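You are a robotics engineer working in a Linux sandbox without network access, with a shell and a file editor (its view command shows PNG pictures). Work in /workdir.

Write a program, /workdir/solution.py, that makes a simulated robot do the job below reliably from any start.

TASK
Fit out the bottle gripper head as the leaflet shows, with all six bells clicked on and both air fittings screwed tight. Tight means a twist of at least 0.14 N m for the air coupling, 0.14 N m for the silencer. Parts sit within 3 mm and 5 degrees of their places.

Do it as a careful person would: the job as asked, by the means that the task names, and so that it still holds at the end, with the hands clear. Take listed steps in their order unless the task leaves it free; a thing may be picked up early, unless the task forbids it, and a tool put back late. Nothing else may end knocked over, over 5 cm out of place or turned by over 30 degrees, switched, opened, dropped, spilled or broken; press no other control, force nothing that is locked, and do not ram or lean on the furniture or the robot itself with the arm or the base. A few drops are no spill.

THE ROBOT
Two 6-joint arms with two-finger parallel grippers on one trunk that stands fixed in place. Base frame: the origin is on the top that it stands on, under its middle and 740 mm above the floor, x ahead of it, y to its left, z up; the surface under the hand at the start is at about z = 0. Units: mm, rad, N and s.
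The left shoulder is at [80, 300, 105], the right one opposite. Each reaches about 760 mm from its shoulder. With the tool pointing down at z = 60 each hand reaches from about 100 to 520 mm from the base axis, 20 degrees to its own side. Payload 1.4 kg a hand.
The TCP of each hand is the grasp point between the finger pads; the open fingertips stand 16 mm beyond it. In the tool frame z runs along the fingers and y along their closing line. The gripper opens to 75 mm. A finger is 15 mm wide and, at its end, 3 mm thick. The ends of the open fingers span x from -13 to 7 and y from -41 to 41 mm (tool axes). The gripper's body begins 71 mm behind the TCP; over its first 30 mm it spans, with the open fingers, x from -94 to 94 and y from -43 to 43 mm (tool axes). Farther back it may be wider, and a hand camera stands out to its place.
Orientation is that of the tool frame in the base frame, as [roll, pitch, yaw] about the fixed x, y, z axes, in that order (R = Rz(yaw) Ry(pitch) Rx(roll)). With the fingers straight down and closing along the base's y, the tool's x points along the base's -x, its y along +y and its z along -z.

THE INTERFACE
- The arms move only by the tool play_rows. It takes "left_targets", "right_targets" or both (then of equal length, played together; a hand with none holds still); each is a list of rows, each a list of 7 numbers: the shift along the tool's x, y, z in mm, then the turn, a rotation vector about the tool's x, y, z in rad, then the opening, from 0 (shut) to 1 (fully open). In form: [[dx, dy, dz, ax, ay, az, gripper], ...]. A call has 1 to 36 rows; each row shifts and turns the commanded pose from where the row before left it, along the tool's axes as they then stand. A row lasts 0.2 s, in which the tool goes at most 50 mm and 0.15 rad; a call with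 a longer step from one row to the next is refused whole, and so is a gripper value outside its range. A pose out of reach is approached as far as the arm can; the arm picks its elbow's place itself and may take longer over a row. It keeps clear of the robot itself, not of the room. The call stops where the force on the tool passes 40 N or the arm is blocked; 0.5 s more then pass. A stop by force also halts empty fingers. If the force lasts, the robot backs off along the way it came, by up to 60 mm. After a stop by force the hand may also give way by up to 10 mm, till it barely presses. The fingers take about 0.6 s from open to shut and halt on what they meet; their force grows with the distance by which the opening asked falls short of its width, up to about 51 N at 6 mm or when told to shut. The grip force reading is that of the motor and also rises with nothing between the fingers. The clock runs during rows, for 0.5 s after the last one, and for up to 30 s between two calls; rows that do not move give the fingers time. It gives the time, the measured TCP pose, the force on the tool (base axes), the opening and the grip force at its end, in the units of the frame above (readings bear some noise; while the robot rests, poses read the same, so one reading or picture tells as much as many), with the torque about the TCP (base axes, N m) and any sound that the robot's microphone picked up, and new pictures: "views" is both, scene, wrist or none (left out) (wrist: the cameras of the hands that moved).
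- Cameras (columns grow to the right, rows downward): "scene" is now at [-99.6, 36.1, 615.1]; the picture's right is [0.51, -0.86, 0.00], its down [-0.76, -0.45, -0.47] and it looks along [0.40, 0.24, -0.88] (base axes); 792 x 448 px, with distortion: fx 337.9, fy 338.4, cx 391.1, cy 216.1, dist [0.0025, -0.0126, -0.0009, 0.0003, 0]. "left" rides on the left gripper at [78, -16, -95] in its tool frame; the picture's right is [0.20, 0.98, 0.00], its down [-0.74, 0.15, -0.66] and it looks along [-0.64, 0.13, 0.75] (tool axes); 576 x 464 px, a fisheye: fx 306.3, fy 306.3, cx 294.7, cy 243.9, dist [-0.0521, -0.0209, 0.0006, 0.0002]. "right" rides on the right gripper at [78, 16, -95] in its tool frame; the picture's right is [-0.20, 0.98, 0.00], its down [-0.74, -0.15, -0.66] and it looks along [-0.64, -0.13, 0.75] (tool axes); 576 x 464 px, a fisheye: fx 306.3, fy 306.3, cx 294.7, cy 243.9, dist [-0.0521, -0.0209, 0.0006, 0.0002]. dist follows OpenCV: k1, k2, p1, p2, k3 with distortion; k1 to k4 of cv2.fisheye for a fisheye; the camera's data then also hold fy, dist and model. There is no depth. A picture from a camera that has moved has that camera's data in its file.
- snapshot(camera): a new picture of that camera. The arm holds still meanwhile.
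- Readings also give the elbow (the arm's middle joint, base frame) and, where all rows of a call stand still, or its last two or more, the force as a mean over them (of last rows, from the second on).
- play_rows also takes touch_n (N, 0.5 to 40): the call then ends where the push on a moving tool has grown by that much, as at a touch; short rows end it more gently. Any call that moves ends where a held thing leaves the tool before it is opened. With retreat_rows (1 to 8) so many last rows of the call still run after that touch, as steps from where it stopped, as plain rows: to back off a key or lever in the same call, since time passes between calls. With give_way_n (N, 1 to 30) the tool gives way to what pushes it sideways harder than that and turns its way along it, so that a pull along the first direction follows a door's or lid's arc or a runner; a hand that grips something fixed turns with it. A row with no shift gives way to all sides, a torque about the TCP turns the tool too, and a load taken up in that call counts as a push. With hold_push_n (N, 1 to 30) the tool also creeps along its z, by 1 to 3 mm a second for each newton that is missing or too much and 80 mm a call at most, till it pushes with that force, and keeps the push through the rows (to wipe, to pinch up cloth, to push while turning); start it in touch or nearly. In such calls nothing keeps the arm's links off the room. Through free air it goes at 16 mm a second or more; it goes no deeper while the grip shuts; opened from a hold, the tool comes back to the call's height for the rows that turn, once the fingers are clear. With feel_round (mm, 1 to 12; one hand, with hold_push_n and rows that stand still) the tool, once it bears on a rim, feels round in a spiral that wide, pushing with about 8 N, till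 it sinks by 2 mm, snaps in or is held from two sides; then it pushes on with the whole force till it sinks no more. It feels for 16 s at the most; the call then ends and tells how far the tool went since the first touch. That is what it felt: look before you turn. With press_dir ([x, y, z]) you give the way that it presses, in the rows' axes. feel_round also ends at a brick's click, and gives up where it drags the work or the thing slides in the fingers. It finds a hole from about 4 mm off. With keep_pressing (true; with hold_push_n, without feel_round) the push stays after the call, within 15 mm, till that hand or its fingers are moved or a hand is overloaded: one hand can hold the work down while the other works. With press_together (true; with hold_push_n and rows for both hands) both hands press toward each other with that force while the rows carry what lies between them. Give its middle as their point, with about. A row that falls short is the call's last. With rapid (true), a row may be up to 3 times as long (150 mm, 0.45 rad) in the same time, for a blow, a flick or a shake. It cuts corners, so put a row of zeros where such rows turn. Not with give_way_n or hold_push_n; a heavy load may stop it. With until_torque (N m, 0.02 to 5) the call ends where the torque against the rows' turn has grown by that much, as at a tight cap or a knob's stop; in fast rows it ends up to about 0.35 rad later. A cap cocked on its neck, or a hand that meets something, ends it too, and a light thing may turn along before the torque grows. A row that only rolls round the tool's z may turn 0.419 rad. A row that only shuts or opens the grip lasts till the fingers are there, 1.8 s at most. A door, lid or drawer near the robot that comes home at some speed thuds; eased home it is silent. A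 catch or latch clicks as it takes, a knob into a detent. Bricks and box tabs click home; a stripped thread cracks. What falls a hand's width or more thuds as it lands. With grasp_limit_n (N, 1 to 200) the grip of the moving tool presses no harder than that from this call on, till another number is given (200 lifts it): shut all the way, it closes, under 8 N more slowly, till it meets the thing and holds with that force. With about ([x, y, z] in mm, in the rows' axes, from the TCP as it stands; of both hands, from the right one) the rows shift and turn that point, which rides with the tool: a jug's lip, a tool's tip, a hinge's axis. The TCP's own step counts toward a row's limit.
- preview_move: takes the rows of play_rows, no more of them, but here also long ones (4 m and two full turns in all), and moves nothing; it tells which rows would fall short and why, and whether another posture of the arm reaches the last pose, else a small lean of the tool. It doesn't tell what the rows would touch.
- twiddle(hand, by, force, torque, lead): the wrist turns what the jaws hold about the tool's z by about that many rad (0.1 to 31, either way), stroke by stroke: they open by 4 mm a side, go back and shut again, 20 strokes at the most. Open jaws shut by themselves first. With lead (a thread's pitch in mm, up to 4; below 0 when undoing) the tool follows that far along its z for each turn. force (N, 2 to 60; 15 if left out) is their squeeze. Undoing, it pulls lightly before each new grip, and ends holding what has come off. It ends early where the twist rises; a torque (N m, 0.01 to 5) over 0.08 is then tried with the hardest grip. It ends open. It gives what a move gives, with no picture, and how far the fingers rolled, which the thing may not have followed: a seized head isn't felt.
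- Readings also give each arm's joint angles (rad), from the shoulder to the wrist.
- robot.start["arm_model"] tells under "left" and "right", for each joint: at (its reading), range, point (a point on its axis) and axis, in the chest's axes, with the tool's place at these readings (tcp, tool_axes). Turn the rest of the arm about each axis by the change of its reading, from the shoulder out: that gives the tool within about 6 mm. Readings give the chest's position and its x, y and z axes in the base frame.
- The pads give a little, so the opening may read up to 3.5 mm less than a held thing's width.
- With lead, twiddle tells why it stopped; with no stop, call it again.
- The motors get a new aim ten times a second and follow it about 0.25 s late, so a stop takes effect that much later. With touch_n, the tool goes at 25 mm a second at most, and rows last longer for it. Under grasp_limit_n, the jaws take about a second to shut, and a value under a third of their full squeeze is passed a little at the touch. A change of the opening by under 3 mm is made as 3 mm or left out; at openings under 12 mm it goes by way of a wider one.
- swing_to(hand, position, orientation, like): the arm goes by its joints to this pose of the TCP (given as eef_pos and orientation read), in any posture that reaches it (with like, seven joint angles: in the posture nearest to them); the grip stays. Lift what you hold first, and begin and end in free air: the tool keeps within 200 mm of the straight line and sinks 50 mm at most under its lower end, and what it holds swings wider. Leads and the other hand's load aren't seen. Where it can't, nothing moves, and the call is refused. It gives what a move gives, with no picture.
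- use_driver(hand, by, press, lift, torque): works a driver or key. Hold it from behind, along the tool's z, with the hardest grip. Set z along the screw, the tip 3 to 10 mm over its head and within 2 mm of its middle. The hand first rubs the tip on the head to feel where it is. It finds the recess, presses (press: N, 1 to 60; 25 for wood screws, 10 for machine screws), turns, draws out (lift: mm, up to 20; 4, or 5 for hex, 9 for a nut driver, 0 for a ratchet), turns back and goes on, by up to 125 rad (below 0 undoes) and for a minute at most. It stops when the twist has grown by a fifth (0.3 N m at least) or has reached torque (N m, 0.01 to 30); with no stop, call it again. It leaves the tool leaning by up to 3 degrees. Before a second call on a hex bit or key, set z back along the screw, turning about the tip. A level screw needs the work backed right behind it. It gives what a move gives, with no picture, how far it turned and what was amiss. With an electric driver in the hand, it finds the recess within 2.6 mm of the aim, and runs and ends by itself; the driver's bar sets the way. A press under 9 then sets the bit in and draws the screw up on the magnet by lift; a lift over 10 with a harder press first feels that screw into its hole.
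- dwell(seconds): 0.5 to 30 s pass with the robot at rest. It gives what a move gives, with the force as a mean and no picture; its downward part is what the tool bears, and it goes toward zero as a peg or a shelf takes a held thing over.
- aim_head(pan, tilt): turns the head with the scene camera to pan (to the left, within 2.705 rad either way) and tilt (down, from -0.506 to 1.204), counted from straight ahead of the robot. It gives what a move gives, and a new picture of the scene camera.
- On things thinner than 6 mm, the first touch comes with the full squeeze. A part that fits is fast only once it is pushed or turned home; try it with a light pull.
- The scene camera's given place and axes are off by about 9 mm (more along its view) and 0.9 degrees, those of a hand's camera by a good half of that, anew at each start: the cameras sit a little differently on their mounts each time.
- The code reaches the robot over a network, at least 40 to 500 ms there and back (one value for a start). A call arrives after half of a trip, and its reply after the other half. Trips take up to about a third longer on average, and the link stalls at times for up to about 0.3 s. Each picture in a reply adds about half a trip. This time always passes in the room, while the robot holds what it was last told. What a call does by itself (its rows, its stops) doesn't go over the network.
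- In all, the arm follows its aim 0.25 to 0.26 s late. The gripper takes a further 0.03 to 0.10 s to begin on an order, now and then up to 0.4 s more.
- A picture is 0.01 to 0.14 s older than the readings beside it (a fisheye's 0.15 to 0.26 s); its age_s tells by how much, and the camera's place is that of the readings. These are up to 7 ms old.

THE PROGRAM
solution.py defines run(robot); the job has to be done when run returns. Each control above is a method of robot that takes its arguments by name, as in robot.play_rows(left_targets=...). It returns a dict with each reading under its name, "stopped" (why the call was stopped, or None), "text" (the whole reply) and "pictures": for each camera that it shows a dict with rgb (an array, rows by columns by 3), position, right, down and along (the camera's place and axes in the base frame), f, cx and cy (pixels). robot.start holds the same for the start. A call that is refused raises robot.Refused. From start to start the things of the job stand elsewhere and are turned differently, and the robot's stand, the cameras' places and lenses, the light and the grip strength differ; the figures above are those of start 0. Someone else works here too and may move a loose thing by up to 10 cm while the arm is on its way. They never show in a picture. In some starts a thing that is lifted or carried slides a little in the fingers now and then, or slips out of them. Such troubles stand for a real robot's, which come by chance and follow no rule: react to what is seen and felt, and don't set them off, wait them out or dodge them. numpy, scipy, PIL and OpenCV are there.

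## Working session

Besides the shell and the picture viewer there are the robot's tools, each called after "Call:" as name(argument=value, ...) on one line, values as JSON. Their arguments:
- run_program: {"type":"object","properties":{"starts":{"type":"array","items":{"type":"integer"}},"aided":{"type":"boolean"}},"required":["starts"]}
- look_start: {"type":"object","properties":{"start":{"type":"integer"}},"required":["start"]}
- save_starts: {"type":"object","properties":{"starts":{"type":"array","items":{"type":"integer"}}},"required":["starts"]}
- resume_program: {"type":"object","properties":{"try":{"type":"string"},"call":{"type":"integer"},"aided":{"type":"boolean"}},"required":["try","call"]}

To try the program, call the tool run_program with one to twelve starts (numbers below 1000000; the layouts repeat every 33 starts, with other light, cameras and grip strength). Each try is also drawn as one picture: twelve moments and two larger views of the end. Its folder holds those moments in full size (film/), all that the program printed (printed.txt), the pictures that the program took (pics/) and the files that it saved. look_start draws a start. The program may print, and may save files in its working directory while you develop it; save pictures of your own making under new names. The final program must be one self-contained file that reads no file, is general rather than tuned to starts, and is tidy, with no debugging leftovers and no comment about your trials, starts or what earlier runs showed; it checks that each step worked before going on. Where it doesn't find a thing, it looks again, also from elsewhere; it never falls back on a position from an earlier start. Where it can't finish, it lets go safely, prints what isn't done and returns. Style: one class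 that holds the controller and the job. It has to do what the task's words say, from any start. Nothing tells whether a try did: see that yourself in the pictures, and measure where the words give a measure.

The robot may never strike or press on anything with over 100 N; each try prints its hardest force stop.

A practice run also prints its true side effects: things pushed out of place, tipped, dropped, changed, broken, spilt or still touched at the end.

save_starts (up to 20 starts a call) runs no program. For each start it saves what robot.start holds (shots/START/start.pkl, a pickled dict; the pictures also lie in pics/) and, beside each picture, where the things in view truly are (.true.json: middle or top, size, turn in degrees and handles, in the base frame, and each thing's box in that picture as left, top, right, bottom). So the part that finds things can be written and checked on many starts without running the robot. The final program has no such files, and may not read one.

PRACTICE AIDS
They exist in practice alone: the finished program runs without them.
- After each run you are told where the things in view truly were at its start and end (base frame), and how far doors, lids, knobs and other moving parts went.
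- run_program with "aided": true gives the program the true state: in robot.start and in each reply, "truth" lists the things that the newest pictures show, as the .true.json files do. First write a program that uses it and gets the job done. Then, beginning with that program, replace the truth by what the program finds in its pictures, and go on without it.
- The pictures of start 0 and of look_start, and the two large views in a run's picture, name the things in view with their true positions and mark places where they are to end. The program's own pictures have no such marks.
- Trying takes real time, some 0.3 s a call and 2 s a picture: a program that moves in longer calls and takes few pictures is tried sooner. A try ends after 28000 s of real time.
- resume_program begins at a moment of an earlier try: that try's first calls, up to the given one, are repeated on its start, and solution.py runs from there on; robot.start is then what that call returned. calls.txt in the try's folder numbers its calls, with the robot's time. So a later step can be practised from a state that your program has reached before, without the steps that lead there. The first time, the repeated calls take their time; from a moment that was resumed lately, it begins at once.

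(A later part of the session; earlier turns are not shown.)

View /workdir/v/a.png

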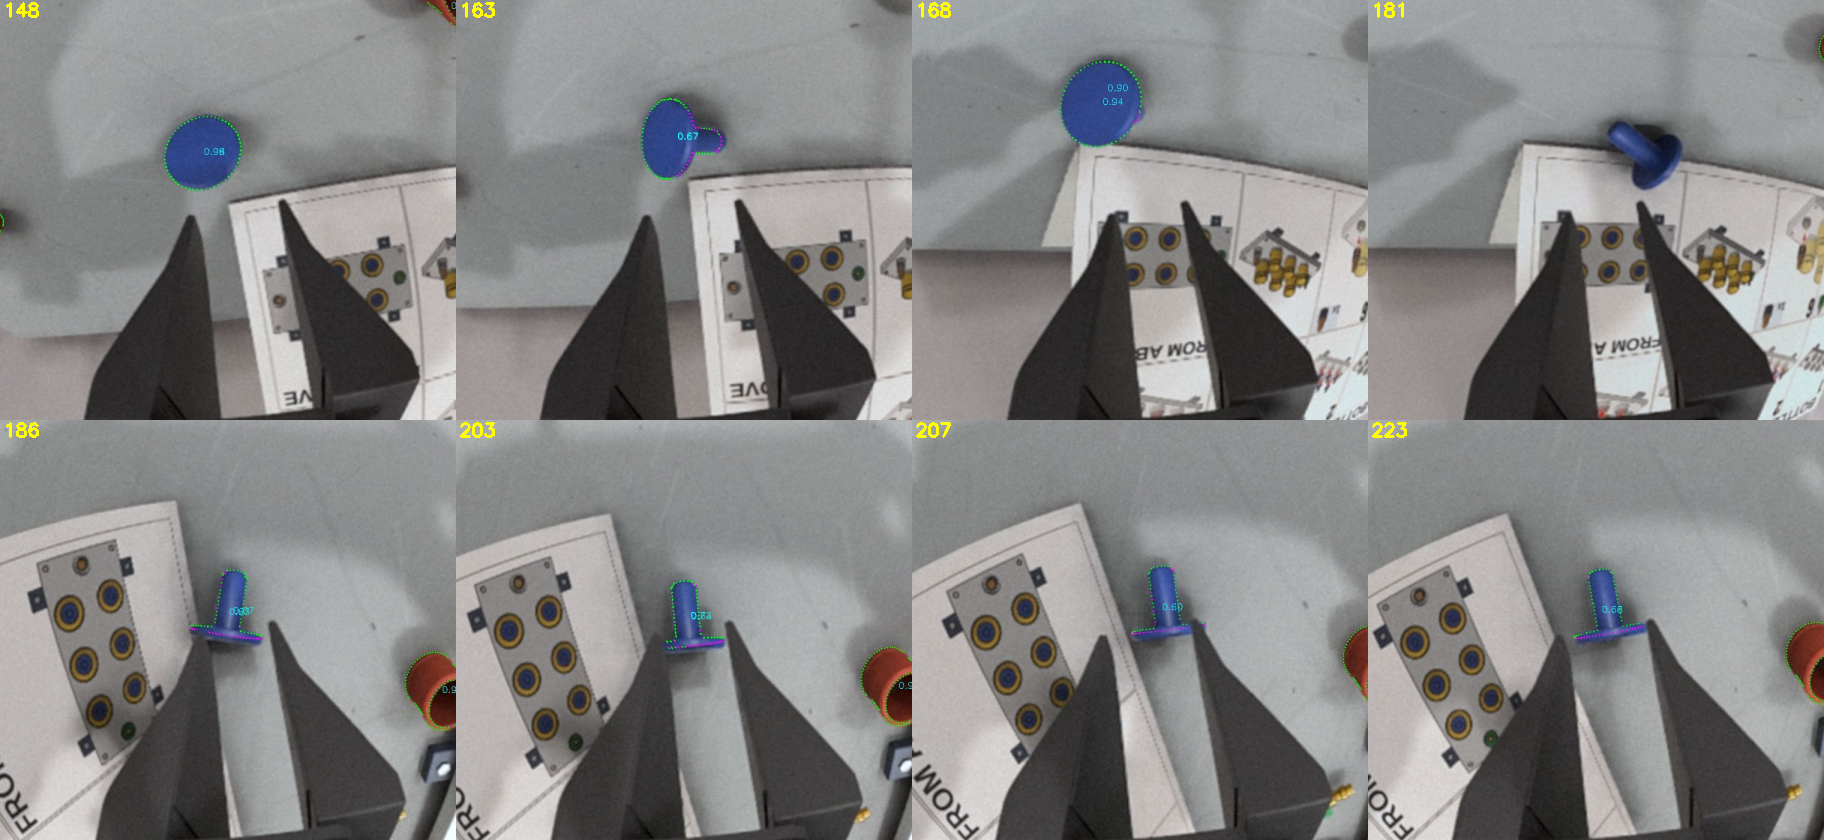

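```bash
cd /workdir && wc -l src/*.py && cat src/a_head.py src/d_room.py
```

```text
   118 src/a_head.py
   148 src/b_geom.py
   440 src/c_vision.py
   171 src/d_room.py
   469 src/e_job.py
   176 src/f_job.py
   403 src/g_job.py
     4 src/z_run.py
  1929 total
"""Fits out the bottle gripper head: six pins, six sleeves, six bells, the air coupling, the silencer.

The arms' readings are some degrees off, so each arm is first calibrated against the head's plate with
its own camera. Parts are then found by colour, measured by fitting their outlines, and steered home
by eye. Lengths are in mm, angles in rad; a pose is a 4 x 4 matrix.
"""
from itertools import product
from types import SimpleNamespace as Record

import cv2
import numpy as np
from scipy.spatial.transform import Rotation

# ---------------------------------------------------------------- the robot

SIDE = {"left": 1, "right": -1}
JOINT_LOW = np.array([-2.583, -1.536, 0.035, -1.536, 0.035, -2.059])
JOINT_HIGH = np.array([3.019, 2.059, 3.054, 1.536, 3.107, 2.059])
FULL_OPENING = 75.0
# A finger from its tip up: tool z, tool x of its swept back edge, thickness.
FINGER = np.array([(15.5, -5.2, 2.7), (5, -14, 4.6), (-4, -22, 6.3), (-13, -30, 8), (-30, -45, 15),
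                   (-45, -65, 22), (-55, -88, 25), (-70, -90, 25)])
FINGER_FRONT = 6.0
PAD = 8.0  # tool z of the point between the pads that a part is gripped at
LOOKING, CRUISING = 80.0, 160.0  # heights of the tool for a close look at the table, and on its way
LEEWAY = 0.08
YAWS = np.arange(24) * np.pi / 12
LEANS = np.array([-0.62, -0.2, 0.0, 0.17, 0.35, 0.52, 0.68, 0.82])
PARKED = np.array([-2.0, 0.0, 1.2, 1.4, 1.57, 0.0])
TUCKED = np.array([0.0, -0.3, 1.6, 1.4, 1.57, 0.0])
# Its outline as the hand's camera sees it, from the back edge round the tip: x, y beyond the pad, z.
FINGERTIP = np.array([(-22.17, 0.31, -3.96), (-5.21, 0.1, 14.74), (5.22, 0.25, 15.07), (6.01, 2.74, 15.08),
                      (5.88, 7.79, -12.29), (5.82, 21.51, -45.01)])
# An arm's errors: joint zeros, base shift and tilt, camera shift and tilt, sag of four joints per N m.
ARM_MEAN = np.r_[np.zeros(18), np.radians([0.03, 0.15, 0.2, 0.5])]
ARM_SPREAD = np.r_[np.radians([1.2, 1.2, 1.2, 2.5, 2.5, 2.5]), [12.0, 12.0, 4.0], np.radians([1.0, 1.2, 1.0]),
                   [3.5] * 3, np.radians([0.4] * 3), np.radians([0.06, 0.12, 0.3, 0.4])]

# The feet of the mast and of an arm as posts (x, y, radius, top), and the leaning mast as balls (x, y, z, radius).
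MAST_FOOT = np.array([(0, 0, 54, 15), (0, 0, 48, 70), (0, 0, 30, 130)])
ARM_FOOT = np.array([(0, 0, 50, 160)] + [(0, y, 40, 9) for y in (-68, -36, 36, 68)])
MAST = np.linspace((0, 0, 110, 20), (-160, 0, 560, 20), 18)

# ---------------------------------------------------------------- the kit

# The plate is bolted to a bench that stands before a wall; the bench's corners in the plate's frame.
BENCH = np.array([(-375, -650), (475, 650)])
PLATE_HALF = (74.2, 169.3)
PLATE_TOP = 33.7
RIM_TOP = 57.9
PORT_TOP = 38.6
STUD_TOP = 50.1
SOCKETS = [np.array([x, y, 0.0]) for x in (41.26, -41.26) for y in (82.52, 0.0, -82.52)]
FEET = [(x, y, 20, 18) for x in (86, -86) for y in (117, -117)]
PORTS = {"coupling": np.array([0.0, 146.0, 0.0]), "silencer": np.array([0.0, -146.0, 0.0])}

# An edge is sought in brightness (either way round) or where a colour, or darkness, ends.
BRIGHTNESS, BLUE, RED, YELLOW, GREEN, DARK = range(6)


def solid(colour, tubes=(), rings=(), walls=(), inner=()):
    """A turned body: tubes (r, bore, z0, z1) hide things; rings (r, z) and walls (r0, z0, r1, z1) give
    its outline, and inner rings (r, z) show as brightness edges."""
    return Record(colour=colour, tubes=tubes, rings=rings, walls=walls, inner=inner)


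SOCKET = solid(BRIGHTNESS, [(22.5, 20.1, PLATE_TOP, RIM_TOP)], walls=[(22.9, 36, 22.9, 55)],
               inner=[(22.5, RIM_TOP), (20.1, RIM_TOP), (22.9, PLATE_TOP)])
AIR_HOLE = solid(DARK, rings=[(2.75, 34.0)])
STUD = solid(YELLOW, [(4.9, 0, PORT_TOP, STUD_TOP)], [(4.9, STUD_TOP)], [(4.9, 41, 4.9, 48)])
PORT = {kind: solid(colour, [(15.8, 0, 34.0, PORT_TOP)], [(15.8, 34.0), (16.1, PORT_TOP)])
        for kind, colour in (("coupling", GREEN), ("silencer", DARK))}
SHAPE = {
    "pin": [solid(BLUE, [(18.85, 0, 3.6, 4.2), (6.37, 0, 4.2, 33.5), (5, 0, 33.5, 35.6)],
                  [(18.85, 3.6), (18.85, 4.2), (6.37, 33.5), (5, 35.6)], [(6.37, 7, 6.37, 32)])],
    "sleeve": [solid(RED, [(18.83, 15, 1.5, 4), (18, 15, 4, 30), (18.83, 15.9, 30, 32.6), (18, 15.9, 32.6, 33.9)],
                     [(18.83, 1.5), (18.83, 32.6)], [(18, 6, 18, 28)], [(15.9, 33.9)])],
    "bell": [solid(YELLOW, [(26.5, 24.15, 0.3, 49.25)], [(26.6, 0.3), (26.7, 49.25)],
                   [(26.55, 2, 26.55, 47)], [(24.15, 49.8)])],
    "coupling": [solid(GREEN, [(13.35, 0, 0.3, 22)], [(13.35, 0.3), (13.35, 22)], [(13.35, 2, 13.35, 20)]),
                 solid(YELLOW, [(6.9, 0, 22, 27.6), (4.8, 0, 27.6, 34.5), (5.6, 0, 34.5, 37.2), (4.3, 0, 37.2, 43.3)],
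                       [(6.9, 22), (6.9, 27.6), (5.6, 34.5), (5.6, 37.2), (4.3, 43.3)],
                       [(6.9, 23, 6.9, 26.7), (4.8, 29, 4.8, 33), (5.6, 35, 5.6, 36.7), (4.3, 38.5, 4.3, 42.3)],
                       [(4.35, 43.4)])],
    "silencer": [solid(DARK, [(13.35, 0, 0.3, 22)], [(13.35, 0.3), (13.35, 22)], [(13.35, 2, 13.35, 20)]),
                 solid(RED, [(10.9, 0, 22, 23), (9.4, 0, 23, 33), (7.9, 0, 33, 45)], [(11, 22.1), (7.9, 45)],
                       [(10.8, 23, 8, 43.8)], [(7.95, 45.1)])],
}


def grasp(height, width, aside=0.0, shut=0.0, squash=1.0):
    """A grip at some height of a part's axis, or so far aside of it: the width there, the opening that holds
    it, and the share of its width that a soft part then has."""
    return Record(height=height, width=width, aside=aside, shut=shut, squash=squash)


# For each kind of part: radius, height; height and radius of its coloured mark; its grips when standing and when
# lying; the height of its seat, and how far over that it is let go or rests, and comes clear; how far askew it may
# go in; its tilt and height when it lies. A soft sleeve stays round only when it is taken by its wall.
PART = {
    "pin": Record(radius=19, height=36, mark=(10, 13), upright=grasp(28, 12.8), across=grasp(19, 12.8),
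                  seat=34.0, rest=0.0, depth=25, askew=0.12, lying=(1.97, 19.0)),
    "sleeve": Record(radius=19, height=34, mark=(17, 20), upright=grasp(32, 5.0, aside=15.8),
                     across=grasp(17, 37.5, shut=22, squash=0.6),
                     seat=39.0, rest=5.0, depth=32, askew=0.04, lying=(1.571, 19.0)),
    "bell": Record(radius=27, height=50, mark=(25, 29), upright=grasp(36, 53.0), across=grasp(25, 53.0),
                   seat=46.2, rest=3.0, depth=27, askew=0.03, lying=(1.571, 27.0)),
    "coupling": Record(radius=14, height=44, mark=(11, 14), upright=grasp(16, 26.5), across=grasp(13, 26.5),
                       seat=39.8, rest=4.3, depth=10.8, askew=0.02, lying=(1.571, 13.6)),
    "silencer": Record(radius=14, height=48, mark=(34, 11), upright=grasp(16, 26.5), across=grasp(13, 26.5),
                       seat=39.8, rest=4.3, depth=10.8, askew=0.02, lying=(1.571, 13.6)),
}
BELL_GROOVES = 39.5, 4.0  # the height of two grooves near a bell's funnel, and their spacing
TIGHT = 0.25  # N m beyond the free-running twist, well over the 0.14 that is asked
LAYERS = ("pin", "sleeve", "bell")
# The leaflet stands behind the plate: half width, length, lean, and its usual place in the plate's frame.
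LEAFLET_HALF, LEAFLET_LENGTH, LEAFLET_LEAN, LEAFLET_PLACE = 212.0, 301.0, 0.54, (243.0, 0.0, 0.0)

# ---------------------------------------------------------------- room to move


def gripper_balls(hand, width):
    """Balls (x, y, z, r) in the tool's frame that fill the fingers, their housing and the camera."""
    balls = []
    for z, count in ((14, 3), (8, 3), (1, 4), (-8, 4), (-18, 4), (-30, 4), (-42, 4), (-55, 4)):
        back, thickness = (np.interp(-z, -FINGER[:, 0], FINGER[:, k]) for k in (1, 2))
        r = thickness / 2
        balls += [(x, s * (width / 2 + r), z, r) for x in np.linspace(back + r, FINGER_FRONT - r, count) for s in (1, -1)]
    balls += [(x, y, -84, 17) for x in np.linspace(-77, -4, 4) for y in (-29, 0, 29)]
    balls += [(x, -SIDE[hand] * y, z, r) for x, y, z, r in ((85, 16, -103, 18), (55, 11, -111, 12), (25, 6, -117, 12))]
    return np.array(balls + [(-44, 0, -130, 38), (-44, 0, -166, 40)], float)


def part_balls(kind):
    points = np.vstack([ring[::2] for ring in hoops(kind, 2.0)])
    return np.column_stack([points, np.full(len(points), 3.5)])


def moved(T, balls):
    centres = carry(T, balls[:, :3])
    return np.concatenate([centres, np.broadcast_to(balls[:, 3:], centres.shape[:-1] + (1,))], -1)


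def arm_balls(hand, q, shares=(0.5, 0.75, 1.0)):
    """Balls (..., n, 4) round the wrist's motor and at these shares of the forearm; negative ones on the upper arm."""
    base, elbow, pitch, wrist = links(hand, q)[:4]
    centres = [elbow[..., 3] + abs(t) * ((pitch if t > 0 else base) - elbow)[..., 3] for t in shares]
    balls = np.stack(centres + [wrist @ [-55, 0, 0, 1]], -2)
    balls[..., 3] = 45
    return balls


def part_posts(kind, T):
    """Posts (x, y, r, top) that hold a part."""
    if standing(T):
        tubes = [(0, 0, z1, r) for body in SHAPE[kind] for r, _, _, z1 in body.tubes]
        return moved(T, np.array(tubes, float))[:, [0, 1, 3, 2]]
    radius, height = PART[kind].radius, PART[kind].height
    posts = moved(T, np.array([(0, 0, z, radius + 2) for z in (0.15 * height, 0.5 * height, 0.85 * height)]))[:, [0, 1, 3, 2]]
    return posts + [0, 0, 0, radius]


def outside(*gaps):
    """Distance from a shape, given how far a point is beyond each of its faces; negative inside."""
    return np.sqrt(sum(np.maximum(gap, 0) ** 2 for gap in gaps)) + np.minimum(np.max(np.broadcast_arrays(*gaps), 0), 0)


def clearance(room, balls):
    """The least distance between each set of balls (sets, n, 4) and the things in the room. The table
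    counts only for the large balls, since fingertips and parts are meant to come down to it."""
    balls = balls.astype(np.float32)
    p, r = balls[..., :3], balls[..., 3]
    x, y, z = np.moveaxis(carry(inverse(room.plate), p), -1, 0)
    least = np.minimum(outside(abs(x) - PLATE_HALF[0], abs(y) - PLATE_HALF[1], z - PLATE_TOP), np.where(r > 5, z, 99))
    least = np.minimum(least, BENCH[1, 0] - x)
    x, y, z = np.moveaxis(carry(inverse(room.leaflet), p), -1, 0)
    sine, cosine = np.sin(LEAFLET_LEAN), np.cos(LEAFLET_LEAN)
    least = np.minimum(least, np.max([z * sine - x * cosine, abs(y) - LEAFLET_HALF, z - LEAFLET_LENGTH * cosine,
                                      x - LEAFLET_LENGTH * sine - 30], 0) - 6)
    low, high = p.min((0, 1)) - 70, p.max((0, 1)) + 70
    for x, y, radius, top in room.posts.astype(np.float32):
        if low[0] - radius < x < high[0] + radius and low[1] - radius < y < high[1] + radius and top > low[2]:
            least = np.minimum(least, outside(np.hypot(p[..., 0] - x, p[..., 1] - y) - radius, p[..., 2] - top))
    for ball in room.balls.astype(np.float32):
        if ((low - ball[3] < ball[:3]) & (ball[:3] < high + ball[3])).all():
            least = np.minimum(least, np.linalg.norm(p - ball[:3], axis=-1) - ball[3] - 8)
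    return (least - r).min(-1)


def bench_spots(plate, step, margin):
    """A grid of points on the bench."""
    xs, ys = (np.arange(low + margin, high - margin, step) for low, high in BENCH.T)
    return carry(plate, [(x, y, 0) for x in xs for y in ys])


def inland(plate, points):
    """How far points are from the bench's edges."""
    at = carry(inverse(plate), points)[..., :2]
    return np.minimum(at - BENCH[0], BENCH[1] - at).min(-1)


def over_plate(plate, point):
    return (abs(carry(inverse(plate), point)[:2]) < PLATE_HALF).all()


def out_from_under(plate, point, radius):
    """The shift that takes a circle round this point clear of the plate's edge."""
    at = carry(inverse(plate), point)[:2]
    beyond = at - np.clip(at, -np.array(PLATE_HALF), PLATE_HALF)
    return plate[:3, :2] @ unit(beyond) * max(radius - np.linalg.norm(beyond), 0)


def leaning(yaw, lean):
    """Tool pose(s) with the pads' point at the origin, pointing down but for a lean toward yaw."""
    return hinge(2, yaw) @ hinge(1, np.pi - np.asarray(lean)) @ pose((0, 0, -PAD))


def between(A, B, step, turn=0.145):
    """Poses along the straight way from A to B, without A."""
    spin = twist(inverse(A) @ B)[3:]
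    count = int(max(np.linalg.norm(B[:3, 3] - A[:3, 3]) / step, np.linalg.norm(spin) / turn)) + 1
    share = np.arange(1, count + 1)[:, None] / count
    poses = A @ pose(turn=share * spin)
    poses[:, :3, 3] += share * (B[:3, 3] - A[:3, 3])
    return list(poses)


def joint_line(hand, a, b, step):
    """Joint angles along the straight way from a to b, a row apart, without a."""
    tools = links(hand, np.linspace(a, b, 21))[-1]
    steps = twist(inverse(tools[:-1]) @ tools[1:])
    count = int(20 * max(np.linalg.norm(steps[:, :3], axis=1).max() / step, np.linalg.norm(steps[:, 3:], axis=1).max() / 0.135)) + 1
    return np.linspace(a, b, count + 1)[1:]


def standing(T):
    return tilt(T) < 0.3


def grasp_for(kind, T):
    return PART[kind].upright if standing(T) else PART[kind].across


def wide_open(how):
    return min(how.width + 18, FULL_OPENING)


def barely_open(how):
    return max(how.width + 11, 23)


def odd_grasps(kind, T):
    """The grips for a cramped or far spot: a lying fitting may also be taken from end to end."""
    length = PART[kind].height
    return [grasp_for(kind, T)] + [grasp(length / 2, length)] * (kind in PORTS and not standing(T))


def grip_point(how, T):
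    return carry(T, (0, 0, how.height))


def standing_grips(hand, kind, yaws, leans):
    """Tool pose(s) for a part that stands at the origin."""
    how = PART[kind].upright
    return above(leaning(yaws, leans), how.height) @ pose((0, SIDE[hand] * how.aside, 0))


def lying_grips(kind, T, leans):
    """Tool poses (..., leans, 2) across the axis of lying part(s), from its top's side and from its foot's."""
    heading = np.arctan2(T[..., 1, 2], T[..., 0, 2])[..., None, None] + [np.pi, 0]
    tools = leaning(heading, np.asarray(leans)[:, None])
    tools[..., :3, 3] += (T @ [0, 0, PART[kind].across.height, 1])[..., None, None, :3]
    return tools


def set_downs(kind, in_hand, spots, yaws, attitude):
    """Tool poses (spots, yaws), turned like attitude but for their yaw, at which a held part just touches the table."""
    tools = hinge(2, yaws) @ attitude + np.zeros((len(spots), 1, 1, 1))
    part_pose = tools @ in_hand
    tools[..., :2, 3] += spots[:, None, :2] - (part_pose @ [0, 0, PART[kind].across.height, 1])[..., :2]
    tools[..., 2, 3] -= carry(attitude @ in_hand, np.vstack(hoops(kind)))[:, 2].min()
    return tools


def errand(cost, hand, thing, how, grip, goal, place=None, opening=None):
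    """A plan to carry a thing from one tool pose to another: to a place on the plate, or to the table."""
    return Record(cost=cost, hand=hand, thing=thing, how=how, grip=grip, goal=goal, place=place, opening=opening or wide_open(how))
```

```bash
cd /workdir && cat src/e_job.py
```

```text
# ---------------------------------------------------------------- the job


class Job:
    """The controller of both arms, what it knows of the table, and the leaflet's steps.

    A step that goes amiss raises RuntimeError; the part is then let go, looked for and tried again."""

    def __init__(self, robot):
        self.robot, self.reply = robot, robot.start
        self.errors = {hand: ARM_MEAN.copy() for hand in SIDE}
        self.doubt = {hand: np.diag(ARM_SPREAD ** 2) for hand in SIDE}
        self.sightings = {hand: [] for hand in SIDE}
        self.opening = {hand: FULL_OPENING for hand in SIDE}
        self.barred = {hand: [] for hand in SIDE}
        self.head_error = np.eye(4)
        self.plate = self.leaflet = self.spots = self.unseen = None
        self.working = self.held = self.last_taken = None
        self.calibrated, self.things, self.stages, self.fitted = [], [], [0] * 6, []
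        self.snapped = self.troubled = False
        self.random = np.random.default_rng(0)

    # ------------------------------------------------------------ moving

    def reading(self, hand):
        return pose(self.reply[hand + "_eef_pos"], Rotation.from_euler("xyz", self.reply[hand + "_orientation"]).as_rotvec())

    def angles(self, hand):
        read = np.delete(self.reply[hand + "_joint angles"], 2)
        exact = joints(hand, self.reading(hand))
        return exact if abs(exact - read).max() < 0.03 else read

    def tool(self, hand):
        """Where the tool truly is."""
        return true_tool(hand, self.angles(hand), self.errors[hand])

    def aim(self, hand, T):
        """The joint readings at which the tool truly has the pose(s) T."""
        true = joints(hand, inverse(footing(hand, self.errors[hand])) @ T)
        return true - sagging(hand, true - self.errors[hand][:6], self.errors[hand])

    def play(self, hand, poses=(), rest=0, **options):
        """Plays rows through poses as the arm reads them, then rests; tells why it stopped, if it did."""
        path = [self.reading(hand), *poses]
        steps = [twist(inverse(A) @ B) for A, B in zip(path, path[1:])] + [np.zeros(6)] * rest
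        rows = [[*step.tolist(), self.opening[hand] / FULL_OPENING] for step in steps]
        for first in range(0, len(rows), 36):
            self.reply = self.robot.play_rows(**{hand + "_targets": rows[first:first + 36]}, **options)
            self.snapped |= "snap" in str(self.reply.get("heard"))
            if self.reply["stopped"]:
                return self.reply["stopped"]
        if "would meet" in self.reply["text"] and np.linalg.norm((self.reading(hand) - path[-1])[:3, 3]) > 5:
            self.barred[hand].append(joints(hand, path[-1]))
            raise RuntimeError("the robot is in its own way")

    def glide(self, hand, targets, step=25.0, **options):
        """Goes through true poses in straight lines, slowly when the arm is stretched; tells why it stopped, if it did."""
        q = self.aim(hand, np.array(targets))
        if leeway(q).min() < 0:
            raise RuntimeError("a pose is out of reach")
        poses, step = [self.reading(hand)], min(step, 4 + 100 * min(slack(q).min(), slack(self.angles(hand))))
        for T in links(hand, q)[-1]:
            poses += between(poses[-1], T, step)
        return self.play(hand, poses[1:], **options)

    def move(self, hand, targets, step=25.0):
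        """Glides through free air."""
        if self.glide(hand, targets, step):
            raise RuntimeError("a move was stopped: " + self.reply["stopped"])

    def settle(self, hand, T, tolerance=0.6):
        """Makes up for what the soft joints fall short of a pose."""
        for _ in range(4):
            miss = twist(inverse(self.tool(hand)) @ T)
            if max(np.linalg.norm(miss[:3]), 50 * np.linalg.norm(miss[3:])) > tolerance:
                self.move(hand, [T])

    def grip(self, hand, opening, squeeze=200):
        """Opens or shuts the fingers and tells how wide they stand."""
        self.opening[hand] = min(opening, FULL_OPENING)
        self.play(hand, rest=1, grasp_limit_n=squeeze)
        return self.reply[hand + "_width"]

    def rise(self, hand):
        """Lifts the tool to its cruising height."""
        T = self.tool(hand)
        if T[2, 3] < CRUISING - 10:
            self.move(hand, self.ascents(hand, T[None], 0, 0.04)[0, 3:], 35)

    def swing(self, hand, goal):
        """Goes to joint angles at cruising height: straight, or tucked in where something is in the way."""
        self.rise(hand)
        start = self.angles(hand)
        first, last = (np.r_[q[0], TUCKED[1:5], q[5]] for q in (start, goal))
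        routes = [[goal], [(start + goal + first + last) / 4, goal], [(first + last) / 2, goal], [first, last, goal]]
        best, room = None, None if self.leaflet is None else self.room(hand)
        for route in routes if room else routes[-1:]:
            q = np.vstack([joint_line(hand, a, b, 27 if self.held else 44) for a, b in zip([start] + route, route)])
            gap = np.inf
            if room:
                balls = self.balls(hand, true_tool(hand, q, self.errors[hand]), q)
                gap = min(clearance(room, balls).min(), (balls[..., 2] - balls[..., 3]).min() - 55)
            if best is None or gap > best[0] + 2:
                best = gap, q
            if gap > 18:
                break
        if self.play(hand, links(hand, best[1])[-1]):
            raise RuntimeError("a swing was stopped: " + self.reply["stopped"])

    def park(self):
        if self.working:
            self.swing(self.working, PARKED)
            self.working = None

    def take_over(self, hand):
        """Lets this hand work, calibrated, with the other one out of the way."""
        if self.working != hand:
            self.park()
            self.working = hand
        if hand not in self.calibrated:
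            self.calibrate(hand)
            self.calibrated.append(hand)

    def approach(self, hand, T, straight, level):
        """Goes over a pose and comes down to one of the levels of its ascent."""
        path = self.ascents(hand, T[None], straight)[0]
        self.swing(hand, self.aim(hand, path[-1]))
        self.move(hand, path[level:-1][::-1], 30)

    # ------------------------------------------------------------ room to move

    def room(self, hand, *without, socket=None):
        """What this hand has to keep clear of, leaving out some loose things and one socket or port."""
        on_plate = [*FEET]
        for place, stage in zip(SOCKETS, self.stages):
            if place is not socket:
                on_plate += [(*place[:2], 23, RIM_TOP)] + [(*place[:2], r, top) for r, top in ((7, 70), (19, 73), (27, 96))[:stage]]
        on_plate += [(*place[:2], 16, 88 if kind in self.fitted else STUD_TOP) for kind, place in PORTS.items() if place is not socket]
        posts = np.array(on_plate, float)
        posts[:, :2] = posts[:, :2] @ self.plate[:2, :2].T + self.plate[:2, 3]
        loose = [part_posts(thing.kind, thing.pose) for thing in self.things if not any(thing is w for w in without)]
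        shift = np.r_[self.errors[hand][6:8], 0, 0]
        feet = np.vstack([MAST_FOOT] + [ARM_FOOT + [*shoulder(side)[:2], 0, 0] for side in SIDE])
        other = arm_balls("left" if hand == "right" else "right", PARKED, (-1, -0.7, -0.35, 0, 0.35))
        return Record(plate=self.plate, leaflet=self.leaflet, posts=np.vstack([posts, feet + shift, *loose]),
                      balls=np.vstack([MAST, other]) + shift, socket=socket)

    def balls(self, hand, T, q, opening=None, loaded=True):
        """The hand, what it holds and its forearm, at tool poses and joint angles."""
        own = gripper_balls(hand, max(self.opening[hand], self.reply[hand + "_width"]) if opening is None else opening)
        if self.held and loaded:
            own = np.vstack([own, moved(self.held.pose, part_balls(self.held.kind))])
        return np.concatenate([moved(T, own), arm_balls(hand, q)], -2)

    def ascents(self, hand, T, straight, margin=LEEWAY):
        """Six levels from each tool pose up to cruising height: three straight up, the others drawn
        in or out, or leant outward, as far as the arm demands."""
        z = T[:, 2, 3]
        look, top = np.maximum(LOOKING - z, straight), np.maximum(CRUISING - z, straight)
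        path = np.repeat(T[:, None], 6, 1)
        path[:, :, 2, 3] += np.column_stack([0 * z, 0 * z + straight / 2, 0 * z + straight, look, (look + top) / 2, top])
        inward = unit((shoulder(hand) - T[:, :3, 3]) * [1, 1, 0])
        which, level = np.nonzero(np.broadcast_to(np.arange(6) > 2, path.shape[:2]))
        margin += 0.04
        for _ in range(16):
            q = self.aim(hand, path[which, level])
            far, bent = slack(q) < margin, q[:, 3] > JOINT_HIGH[3] - margin
            near = elbow_room(q) < margin
            turn = pose(turn=0.06 * bent[:, None] * np.cross((0, 0, 1), inward[which]))
            path[which, level, :3, :3] = turn[:, :3, :3] @ path[which, level, :3, :3]
            path[which, level, :3, 3] += 10 * (1 * (far & ~bent) - near)[:, None] * inward[which]
            which, level = which[far | bent | near], level[far | bent | near]
            if not len(which):
                break
        return path

    def rate(self, hand, T, opening, room, straight, caution=1.0):
        """The cost of coming down to each tool pose; infinite where there is no reach or no room."""
        cost = np.full(len(T), np.inf)
        near = np.flatnonzero(leeway(self.aim(hand, T)) > caution * LEEWAY)
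        if len(near):
            path = self.ascents(hand, T[near], straight)
            q = self.aim(hand, path.reshape(-1, 4, 4)).reshape(-1, 6, 6)
            reached = leeway(q).min(1) > caution * LEEWAY
            for posture in self.barred[hand]:
                reached &= np.linalg.norm((q - posture) * [1, 1, 1, 0.5, 0.5, 0.3], axis=2).min(1) > 0.15
            near, path, q = near[reached], path[reached], q[reached]
        if len(near):
            balls = self.balls(hand, path.reshape(-1, 4, 4), q.reshape(-1, 6), opening, room.socket is None)
            gap = clearance(room, balls).reshape(-1, 6).min(1)
            lean = np.arccos(-T[near, 2, 2].clip(-1, 1)) * np.sign(-T[near, 2, 0])
            cramped = np.where(gap > 4 * caution - 1, np.maximum(27 / (abs(gap) + 2) - 1.5, 0), np.inf)
            cost[near] = (cramped ** 2 + ((lean - 0.12) / 0.35) ** 2
                          + (np.maximum(0.3 - leeway(q[:, :3]).min(1), 0) / 0.15) ** 2
                          + (q[:, 0, 5] / 1.8) ** 2 + ((q[:, 0, 4] - np.pi / 2) / 0.6) ** 2)
        return cost

    # ------------------------------------------------------------ seeing

    def plate_edges(self):
        return plate_model(self.stages, self.fitted)

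    def look(self, hand):
        """A picture of this hand's camera, with the fingers taken out."""
        self.play(hand, rest=1, views="wrist")
        view, width = develop(self.reply["pictures"][hand]), self.reply[hand + "_width"]
        view.hand, view.angles = hand, self.angles(hand)
        if not self.held and sum(s.angles is None for s in self.sightings[hand]) < 6:
            fit = locate(view, finger_model(width), inverse(camera_mount(hand, self.errors[hand])), spread(4.5, 0.4))
            if fit and fit.score > 0.8:
                self.learn(hand, None, fit)
        view.pose = self.tool(hand) @ camera_mount(hand, self.errors[hand])
        cover_gripper(view, self.tool(hand), width)
        return view

    def see_plate(self, view):
        """Finds the plate in a hand camera's picture, learns from it, and gives its pose as seen from there."""
        hand, free = view.hand, view.free.copy()
        if self.held:
            cover_part(view.free, view, self.held.kind, self.tool(hand) @ self.held.pose, 5)

        def expected(errors):
            return inverse(true_tool(hand, view.angles, errors) @ camera_mount(hand, errors)) @ self.plate

        guess, lever = expected(self.errors[hand]), inverse(self.plate) @ self.tool(hand)
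        J = np.column_stack([twist(inverse(guess) @ expected(self.errors[hand] + 1e-4 * d)) / 1e-4 for d in np.eye(22)])
        covariance = 2 * J @ self.doubt[hand] @ J.T + seen_from(lever, spread(1.2, 0.35))
        fit = locate(view, self.plate_edges(), guess, covariance)
        view.free = free
        if not fit or fit.count < 120 or fit.score < 0.5 or fit.surprise > 6:
            return None
        self.learn(hand, view.angles, fit, seen_from(lever, spread(0.35, 0.1)))
        view.pose = self.tool(hand) @ camera_mount(hand, self.errors[hand])
        return view.pose @ fit.pose

    def learn(self, hand, angles, fit, noise=spread(0.5, 0.3)):
        """Adds a sighting of the plate at these joint angles, or of the fingers, and fits the arm's errors anew."""
        covariance = inverse(fit.information + inverse(spread(30, 10)))
        self.sightings[hand].append(Record(angles=angles, undo=inverse(fit.pose @ untwist(covariance @ fit.pull)),
                                           whiten=inverse(np.linalg.cholesky(covariance + noise))))
        sightings = self.sightings[hand]
        of_plate = np.array([s.angles is not None for s in sightings])
        q = np.array([PARKED if s.angles is None else s.angles for s in sightings])
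        undo, whiten = np.array([s.undo for s in sightings]), np.array([s.whiten for s in sightings])

        def misses(x):
            errors = ARM_MEAN + x * ARM_SPREAD
            in_tool = np.where(of_plate[:, None, None], inverse(true_tool(hand, q, errors)) @ self.plate, np.eye(4))
            return np.einsum("nij,nj->ni", whiten, twist(undo @ inverse(camera_mount(hand, errors)) @ in_tool))

        x = (self.errors[hand] - ARM_MEAN) / ARM_SPREAD
        for robust in (0, 1, 1):
            r = misses(x)
            J = np.stack([(misses(x + 1e-3 * d) - r) / 1e-3 for d in np.eye(22)], -1)
            weight = 1 / (1 + robust * (r ** 2).sum(1) / 15)
            normal = np.einsum("n,nij,nik->jk", weight, J, J) + np.eye(22)
            x = x - np.linalg.solve(normal, np.einsum("n,nij,ni->j", weight, J, r) + x)
        self.errors[hand], self.doubt[hand] = ARM_MEAN + x * ARM_SPREAD, inverse(normal) * np.outer(ARM_SPREAD, ARM_SPREAD)

    def outlooks(self, hand, spot, farthest, lowest):
        """Random postures in which the camera has a free view of a spot, and its distances."""
        bearing = -SIDE[hand] * np.arctan2(*(spot - shoulder(hand))[1::-1])
        q = self.random.uniform((bearing - 1.2, -0.9, 0.5, 0.3, 0.9, -1.9), (bearing + 1.2, 1.2, 2.7, 1.38, 2.25, 1.9), (90000, 6))
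        T = true_tool(hand, q, self.errors[hand])
        cameras, room = T @ camera_mount(hand, self.errors[hand]), self.room(hand)
        x, y, z = np.einsum("nij,ni->jn", cameras[:, :3, :3], spot - cameras[:, :3, 3])
        usable = np.flatnonzero((abs(x) < 0.35 * z) & (abs(y + 0.38 * z) < 0.25 * z) & (z < farthest) & (leeway(q) > 0.15)
                                & (T[:, 2, 3] > lowest) & (T[:, 2, 2] < -0.72))
        if len(usable):
            usable = usable[clearance(room, self.balls(hand, T[usable], q[usable])) > 35]
        usable = [k for k in usable if not blocked(room, spot[None], cameras[k, :3, 3])[0]]
        return q[usable], z[usable]

    def calibrate(self, hand):
        """Looks at the plate from postures as unlike each other as may be."""
        found = [self.outlooks(hand, spot, 420, CRUISING - 5) for spot in carry(self.plate, [(0, y, 100) for y in (-80, 0, 80)])]
        q, distance = map(np.concatenate, zip(*found))
        novelty, seen = 1 / (1 + abs(q[:, 5]) + abs(q[:, 4] - np.pi / 2)), 0
        for turn in range(12 if len(q) else 0):
            best = np.argmax(novelty / (distance + 50) ** 1.3)
            self.swing(hand, q[best])
            view = self.look(hand)
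            if self.see_plate(view) is not None:
                seen += 1
                self.survey(view)
            if seen == 6:
                return
            apart = np.linalg.norm((q - q[best]) * [1.5, 1, 1, 1, 1.5, 0.7], axis=1)
            novelty = np.minimum(novelty, apart) if turn else apart
        raise RuntimeError(f"the {hand} hand's camera does not find the plate")

    def overlook(self, pan, pitch=1.1):
        """A picture of the scene camera, with the arms taken out, set right by the plate where that shows."""
        self.reply = self.robot.aim_head(pan=float(pan), tilt=pitch)
        view = develop(self.reply["pictures"]["scene"])
        given, view.hand = view.pose, None
        view.pose = given @ self.head_error
        for hand in SIDE:
            cover_balls(view, arm_balls(hand, self.angles(hand), np.linspace(-1.4, 1.1, 21)))
            cover_balls(view, moved(self.tool(hand), gripper_balls(hand, FULL_OPENING)))
        cover_balls(view, MAST[:14])
        if self.plate is None:
            fit = find_plate(view)
            if fit and fit.score > 0.55:
                T = given @ fit.pose
                self.plate = hinge(2, np.arctan2(T[1, 0], T[0, 0]), T[:3, 3] * [1, 1, 0])
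        else:
            fit = locate(view, self.plate_edges(), inverse(view.pose) @ self.plate, spread(4, 0.4))
        if fit and fit.score > 0.55 and fit.count > 300:
            view.pose = self.plate @ inverse(fit.pose)
            self.head_error = inverse(given) @ view.pose
        return view

    def find_workplace(self):
        """Parks both arms and finds the plate, the leaflet and the parts."""
        for self.working in SIDE:
            self.swing(self.working, PARKED)
        self.working = None
        for pan in self.reply["head pan, tilt"][0], 0.0, 0.6, -0.6, 1.2, -1.2:
            view = self.overlook(pan, 0.95)
            fit = self.plate is not None and find_leaflet(view, self.plate)
            if fit and fit.score > 0.5:
                self.leaflet = view.pose @ fit.pose
                spots = bench_spots(self.plate, 35, 30) + [0, 0, 20]
                spots = spots[clearance(self.room("left"), np.insert(spots, 3, 0, 1)[:, None]) > 12]
                self.spots = np.vstack([spots, carry(self.plate, [(0, y, 70) for y in (-124, -41, 41, 124)])])
                self.unseen = np.ones(len(self.spots))
                self.survey(view)
                return
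        raise RuntimeError("the plate and its leaflet are not to be seen")

    def survey(self, view):
        """Brings the list of loose things up to date with what a picture shows."""
        free, eye = view.free.copy(), view.pose[:3, 3]
        self.blank_out(view)
        view.patches, view.reach = colour_masks(view), 400 if view.hand else 1200
        coloured = np.any(list(view.patches.values()), 0)
        uv = pixels(view, self.spots)
        shown = np.all([lookup(view.free, uv + nudge) for nudge in product((8, -8), repeat=2)], 0)
        shown &= (np.linalg.norm(self.spots - eye, axis=1) < view.reach) & ~blocked(self.room("left"), self.spots, eye)
        self.unseen[shown] *= 0.25
        for place, mask in product(PORTS.values(), view.patches.values()):
            cover(mask, pixels(view, carry(self.plate, place + hoops("sleeve")[0] * [1, 1, 6] + [0, 0, 26])), 2)
        doubted = []
        for thing in sorted(self.things, key=lambda thing: np.linalg.norm(thing.pose[:3, 3] - eye)):
            height, radius = PART[thing.kind].mark
            mark = carry(thing.pose, (0, 0, height))
            uv = pixels(view, mark + self.random.uniform(-0.5, 0.5, (60, 3)) * radius)
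            shown, room = lookup(view.free, uv), self.room("left", thing)
            if np.linalg.norm(mark - eye) < view.reach and shown.mean() >= 0.5:
                fit = fit_part(view, thing.kind, thing.pose, whereabouts(thing.kind, thing.pose, 6), room)
                if fit and fit.score > 0.6:
                    self.note(view, thing, fit.pose)
                elif shown.all() and not blocked(room, mark[None], eye)[0]:
                    doubted.append((thing, mark, not lookup(coloured, uv).any()))
        for kind in "bell", "coupling", "sleeve", "pin", "silencer":
            for _ in range(2):
                if not sum(self.discover(view, kind, centre, area) for centre, area in blobs(view.patches[kind], 15)):
                    break
        for thing, mark, gone in doubted:
            if gone or self.missing(thing.kind) < 0:
                self.forget(thing)
                self.suspect(mark, 130)
        view.free = free

    def blank_out(self, view):
        """Takes the leaflet, the mounted parts and the held one out of a picture."""
        board = carry(self.leaflet, leaflet_corners())
        board = np.vstack([np.linspace(board[k], board[k - 1], 12) for k in range(4)])
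        ahead = carry(inverse(view.pose), board)[:, 2] > 0
        if ahead.sum() > 2:
            cv2.fillPoly(view.free.view(np.uint8), [np.rint(pixels(view, board[ahead])).astype(np.int32)], 0)
        held = [(self.held.kind, self.tool(self.working) @ self.held.pose)] if self.held else []
        for kind, T in self.mounted() + held:
            if carry(inverse(view.pose), T[:3, 3])[2] > 0:
                cover_part(view.free, view, kind, T, 4)

    def note(self, view, thing, T):
        """Takes in a sighting of a thing, unless it has been seen there from much closer."""
        distance = np.linalg.norm((T - view.pose)[:3, 3])
        if distance < 1.5 * thing.distance or np.linalg.norm((T - thing.pose)[:3, 3]) > 12:
            thing.pose, thing.distance = T, distance
        self.unseen[np.linalg.norm(self.spots - middle(thing), axis=1) < PART[thing.kind].radius + 15] = 0
        for mask in view.patches.values():
            cover_part(mask, view, thing.kind, T)

    def discover(self, view, kind, centre, area):
        """Tries a coloured patch for a part. One that has gone astray may also lie on the plate or lean on something."""
        height, radius = PART[kind].mark
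        mark, astray = ground(view, centre, height)[0], self.last_taken and self.missing(kind) > 0
        distance = np.linalg.norm(mark - view.pose[:3, 3])
        share = area / (np.pi * (view.focal[0] * radius / distance) ** 2)
        if not (distance < view.reach and 0.12 < share < 8 and inland(self.plate, mark) > 0):
            return False
        if over_plate(self.plate, mark) and not astray:
            return False
        twin = min(self.things, key=lambda thing: np.linalg.norm(middle(thing) - mark), default=None)
        room = self.room("left", twin if twin and twin.kind == kind else None)
        fit = share > 0.3 and identify(view, kind, centre, 5 + 0.4 * radius * max(share - 1, 0), room)
        if astray and view.hand and distance < 300 and not (fit and fit.score > 0.72):
            anyhow = tumbled(view, kind, centre, room)
            say('  tumbled', kind, fit and fit.score, anyhow and (anyhow.score, anyhow.pose[:3, 3], np.degrees(tilt(anyhow.pose))))  #dev
            fit = anyhow if anyhow and anyhow.score > max(0.72, fit.score + 0.2 if fit else 0) else fit
        if fit and fit.score > 0.62:
            new = Record(kind=kind, pose=fit.pose, distance=np.inf)
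            same = [thing for thing in self.things if thing.kind == kind and np.linalg.norm(middle(thing) - middle(new)) < 28]
            new.tries = max((thing.tries for thing in same), default=0)
            self.forget(*same)
            self.things.append(new)
            self.note(view, new, fit.pose)
            return True
        if self.missing(kind) > 0 and not (twin and np.linalg.norm(middle(twin) - mark) < 25):
            self.suspect(mark, 40, 2.0)
            self.suspect(ground(view, centre, 70)[0], 45, 2.0 * bool(astray))
        return False

    def forget(self, *gone):
        self.things = [thing for thing in self.things if not any(thing is other for other in gone)]

    def suspect(self, point, radius, urge=1.0):
        """Marks the bench round a point as worth a look."""
        near = np.linalg.norm((self.spots - point)[:, :2], axis=1) < radius
        self.unseen[near] = np.maximum(self.unseen[near], urge)

    def mounted(self):
        """Kind and pose of all that sits on the plate."""
        places = [(kind, place) for place, stage in zip(SOCKETS, self.stages) for kind in LAYERS[:stage]]
        places += [(kind, PORTS[kind]) for kind in self.fitted]
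        return [(kind, self.plate @ pose(place + [0, 0, PART[kind].seat])) for kind, place in places]

    def missing(self, kind):
        """How many parts of this kind are neither mounted, nor held, nor known to be loose."""
        needed = sum(stage <= LAYERS.index(kind) for stage in self.stages) if kind in LAYERS else kind not in self.fitted
        return needed - sum(thing.kind == kind for thing in [*self.things, self.held] if thing)

    def vantage(self, spot):
        """A picture of a spot, taken by the nearer hand that gets a free view of it."""
        hands = sorted(SIDE, key=lambda hand: np.linalg.norm(spot - shoulder(hand)) - 150 * (hand == self.working))
        for hand, lowest in product(hands, (CRUISING - 5, 90)):
            q, distance = self.outlooks(hand, spot, 370, lowest)
            if len(q):
                self.take_over(hand)
                self.swing(hand, q[np.argmin(distance / 100 + abs(q[:, 5]) / 2 + abs(q[:, 4] - np.pi / 2))])
                return self.look(hand)

    def inspect(self, spot):
        view = self.vantage(spot)
        if view:
            self.survey(view)

    def search(self):
        """Looks for parts that are not accounted for, where the bench has been seen least: from above,
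        then with the hands' cameras."""
        apart = np.linalg.norm(self.spots[:, None] - self.spots, axis=2)
        pans, inspected = [], np.zeros(len(self.spots), bool)
        for _ in range(30):
            self.unseen[inspected] = 0
            if self.unseen.max() < 0.3 or all(self.missing(kind) <= 0 for kind in PART):
                return
            k = np.argmax(self.unseen * (np.exp(-(apart / 70) ** 2) @ self.unseen + 10 * self.unseen))
            pan = np.clip(np.arctan2(self.spots[k, 1], self.spots[k, 0] + 160), -1.3, 1.3)
            say('search', self.spots[k].round(), self.unseen[k], {k: self.missing(k) for k in PART if self.missing(k)})  #dev
            if all(abs(pan - other) > 0.7 for other in pans):
                pans.append(pan)
                self.survey(self.overlook(pan))
            else:
                self.inspect(self.spots[k])
                inspected |= apart[k] < 55
```

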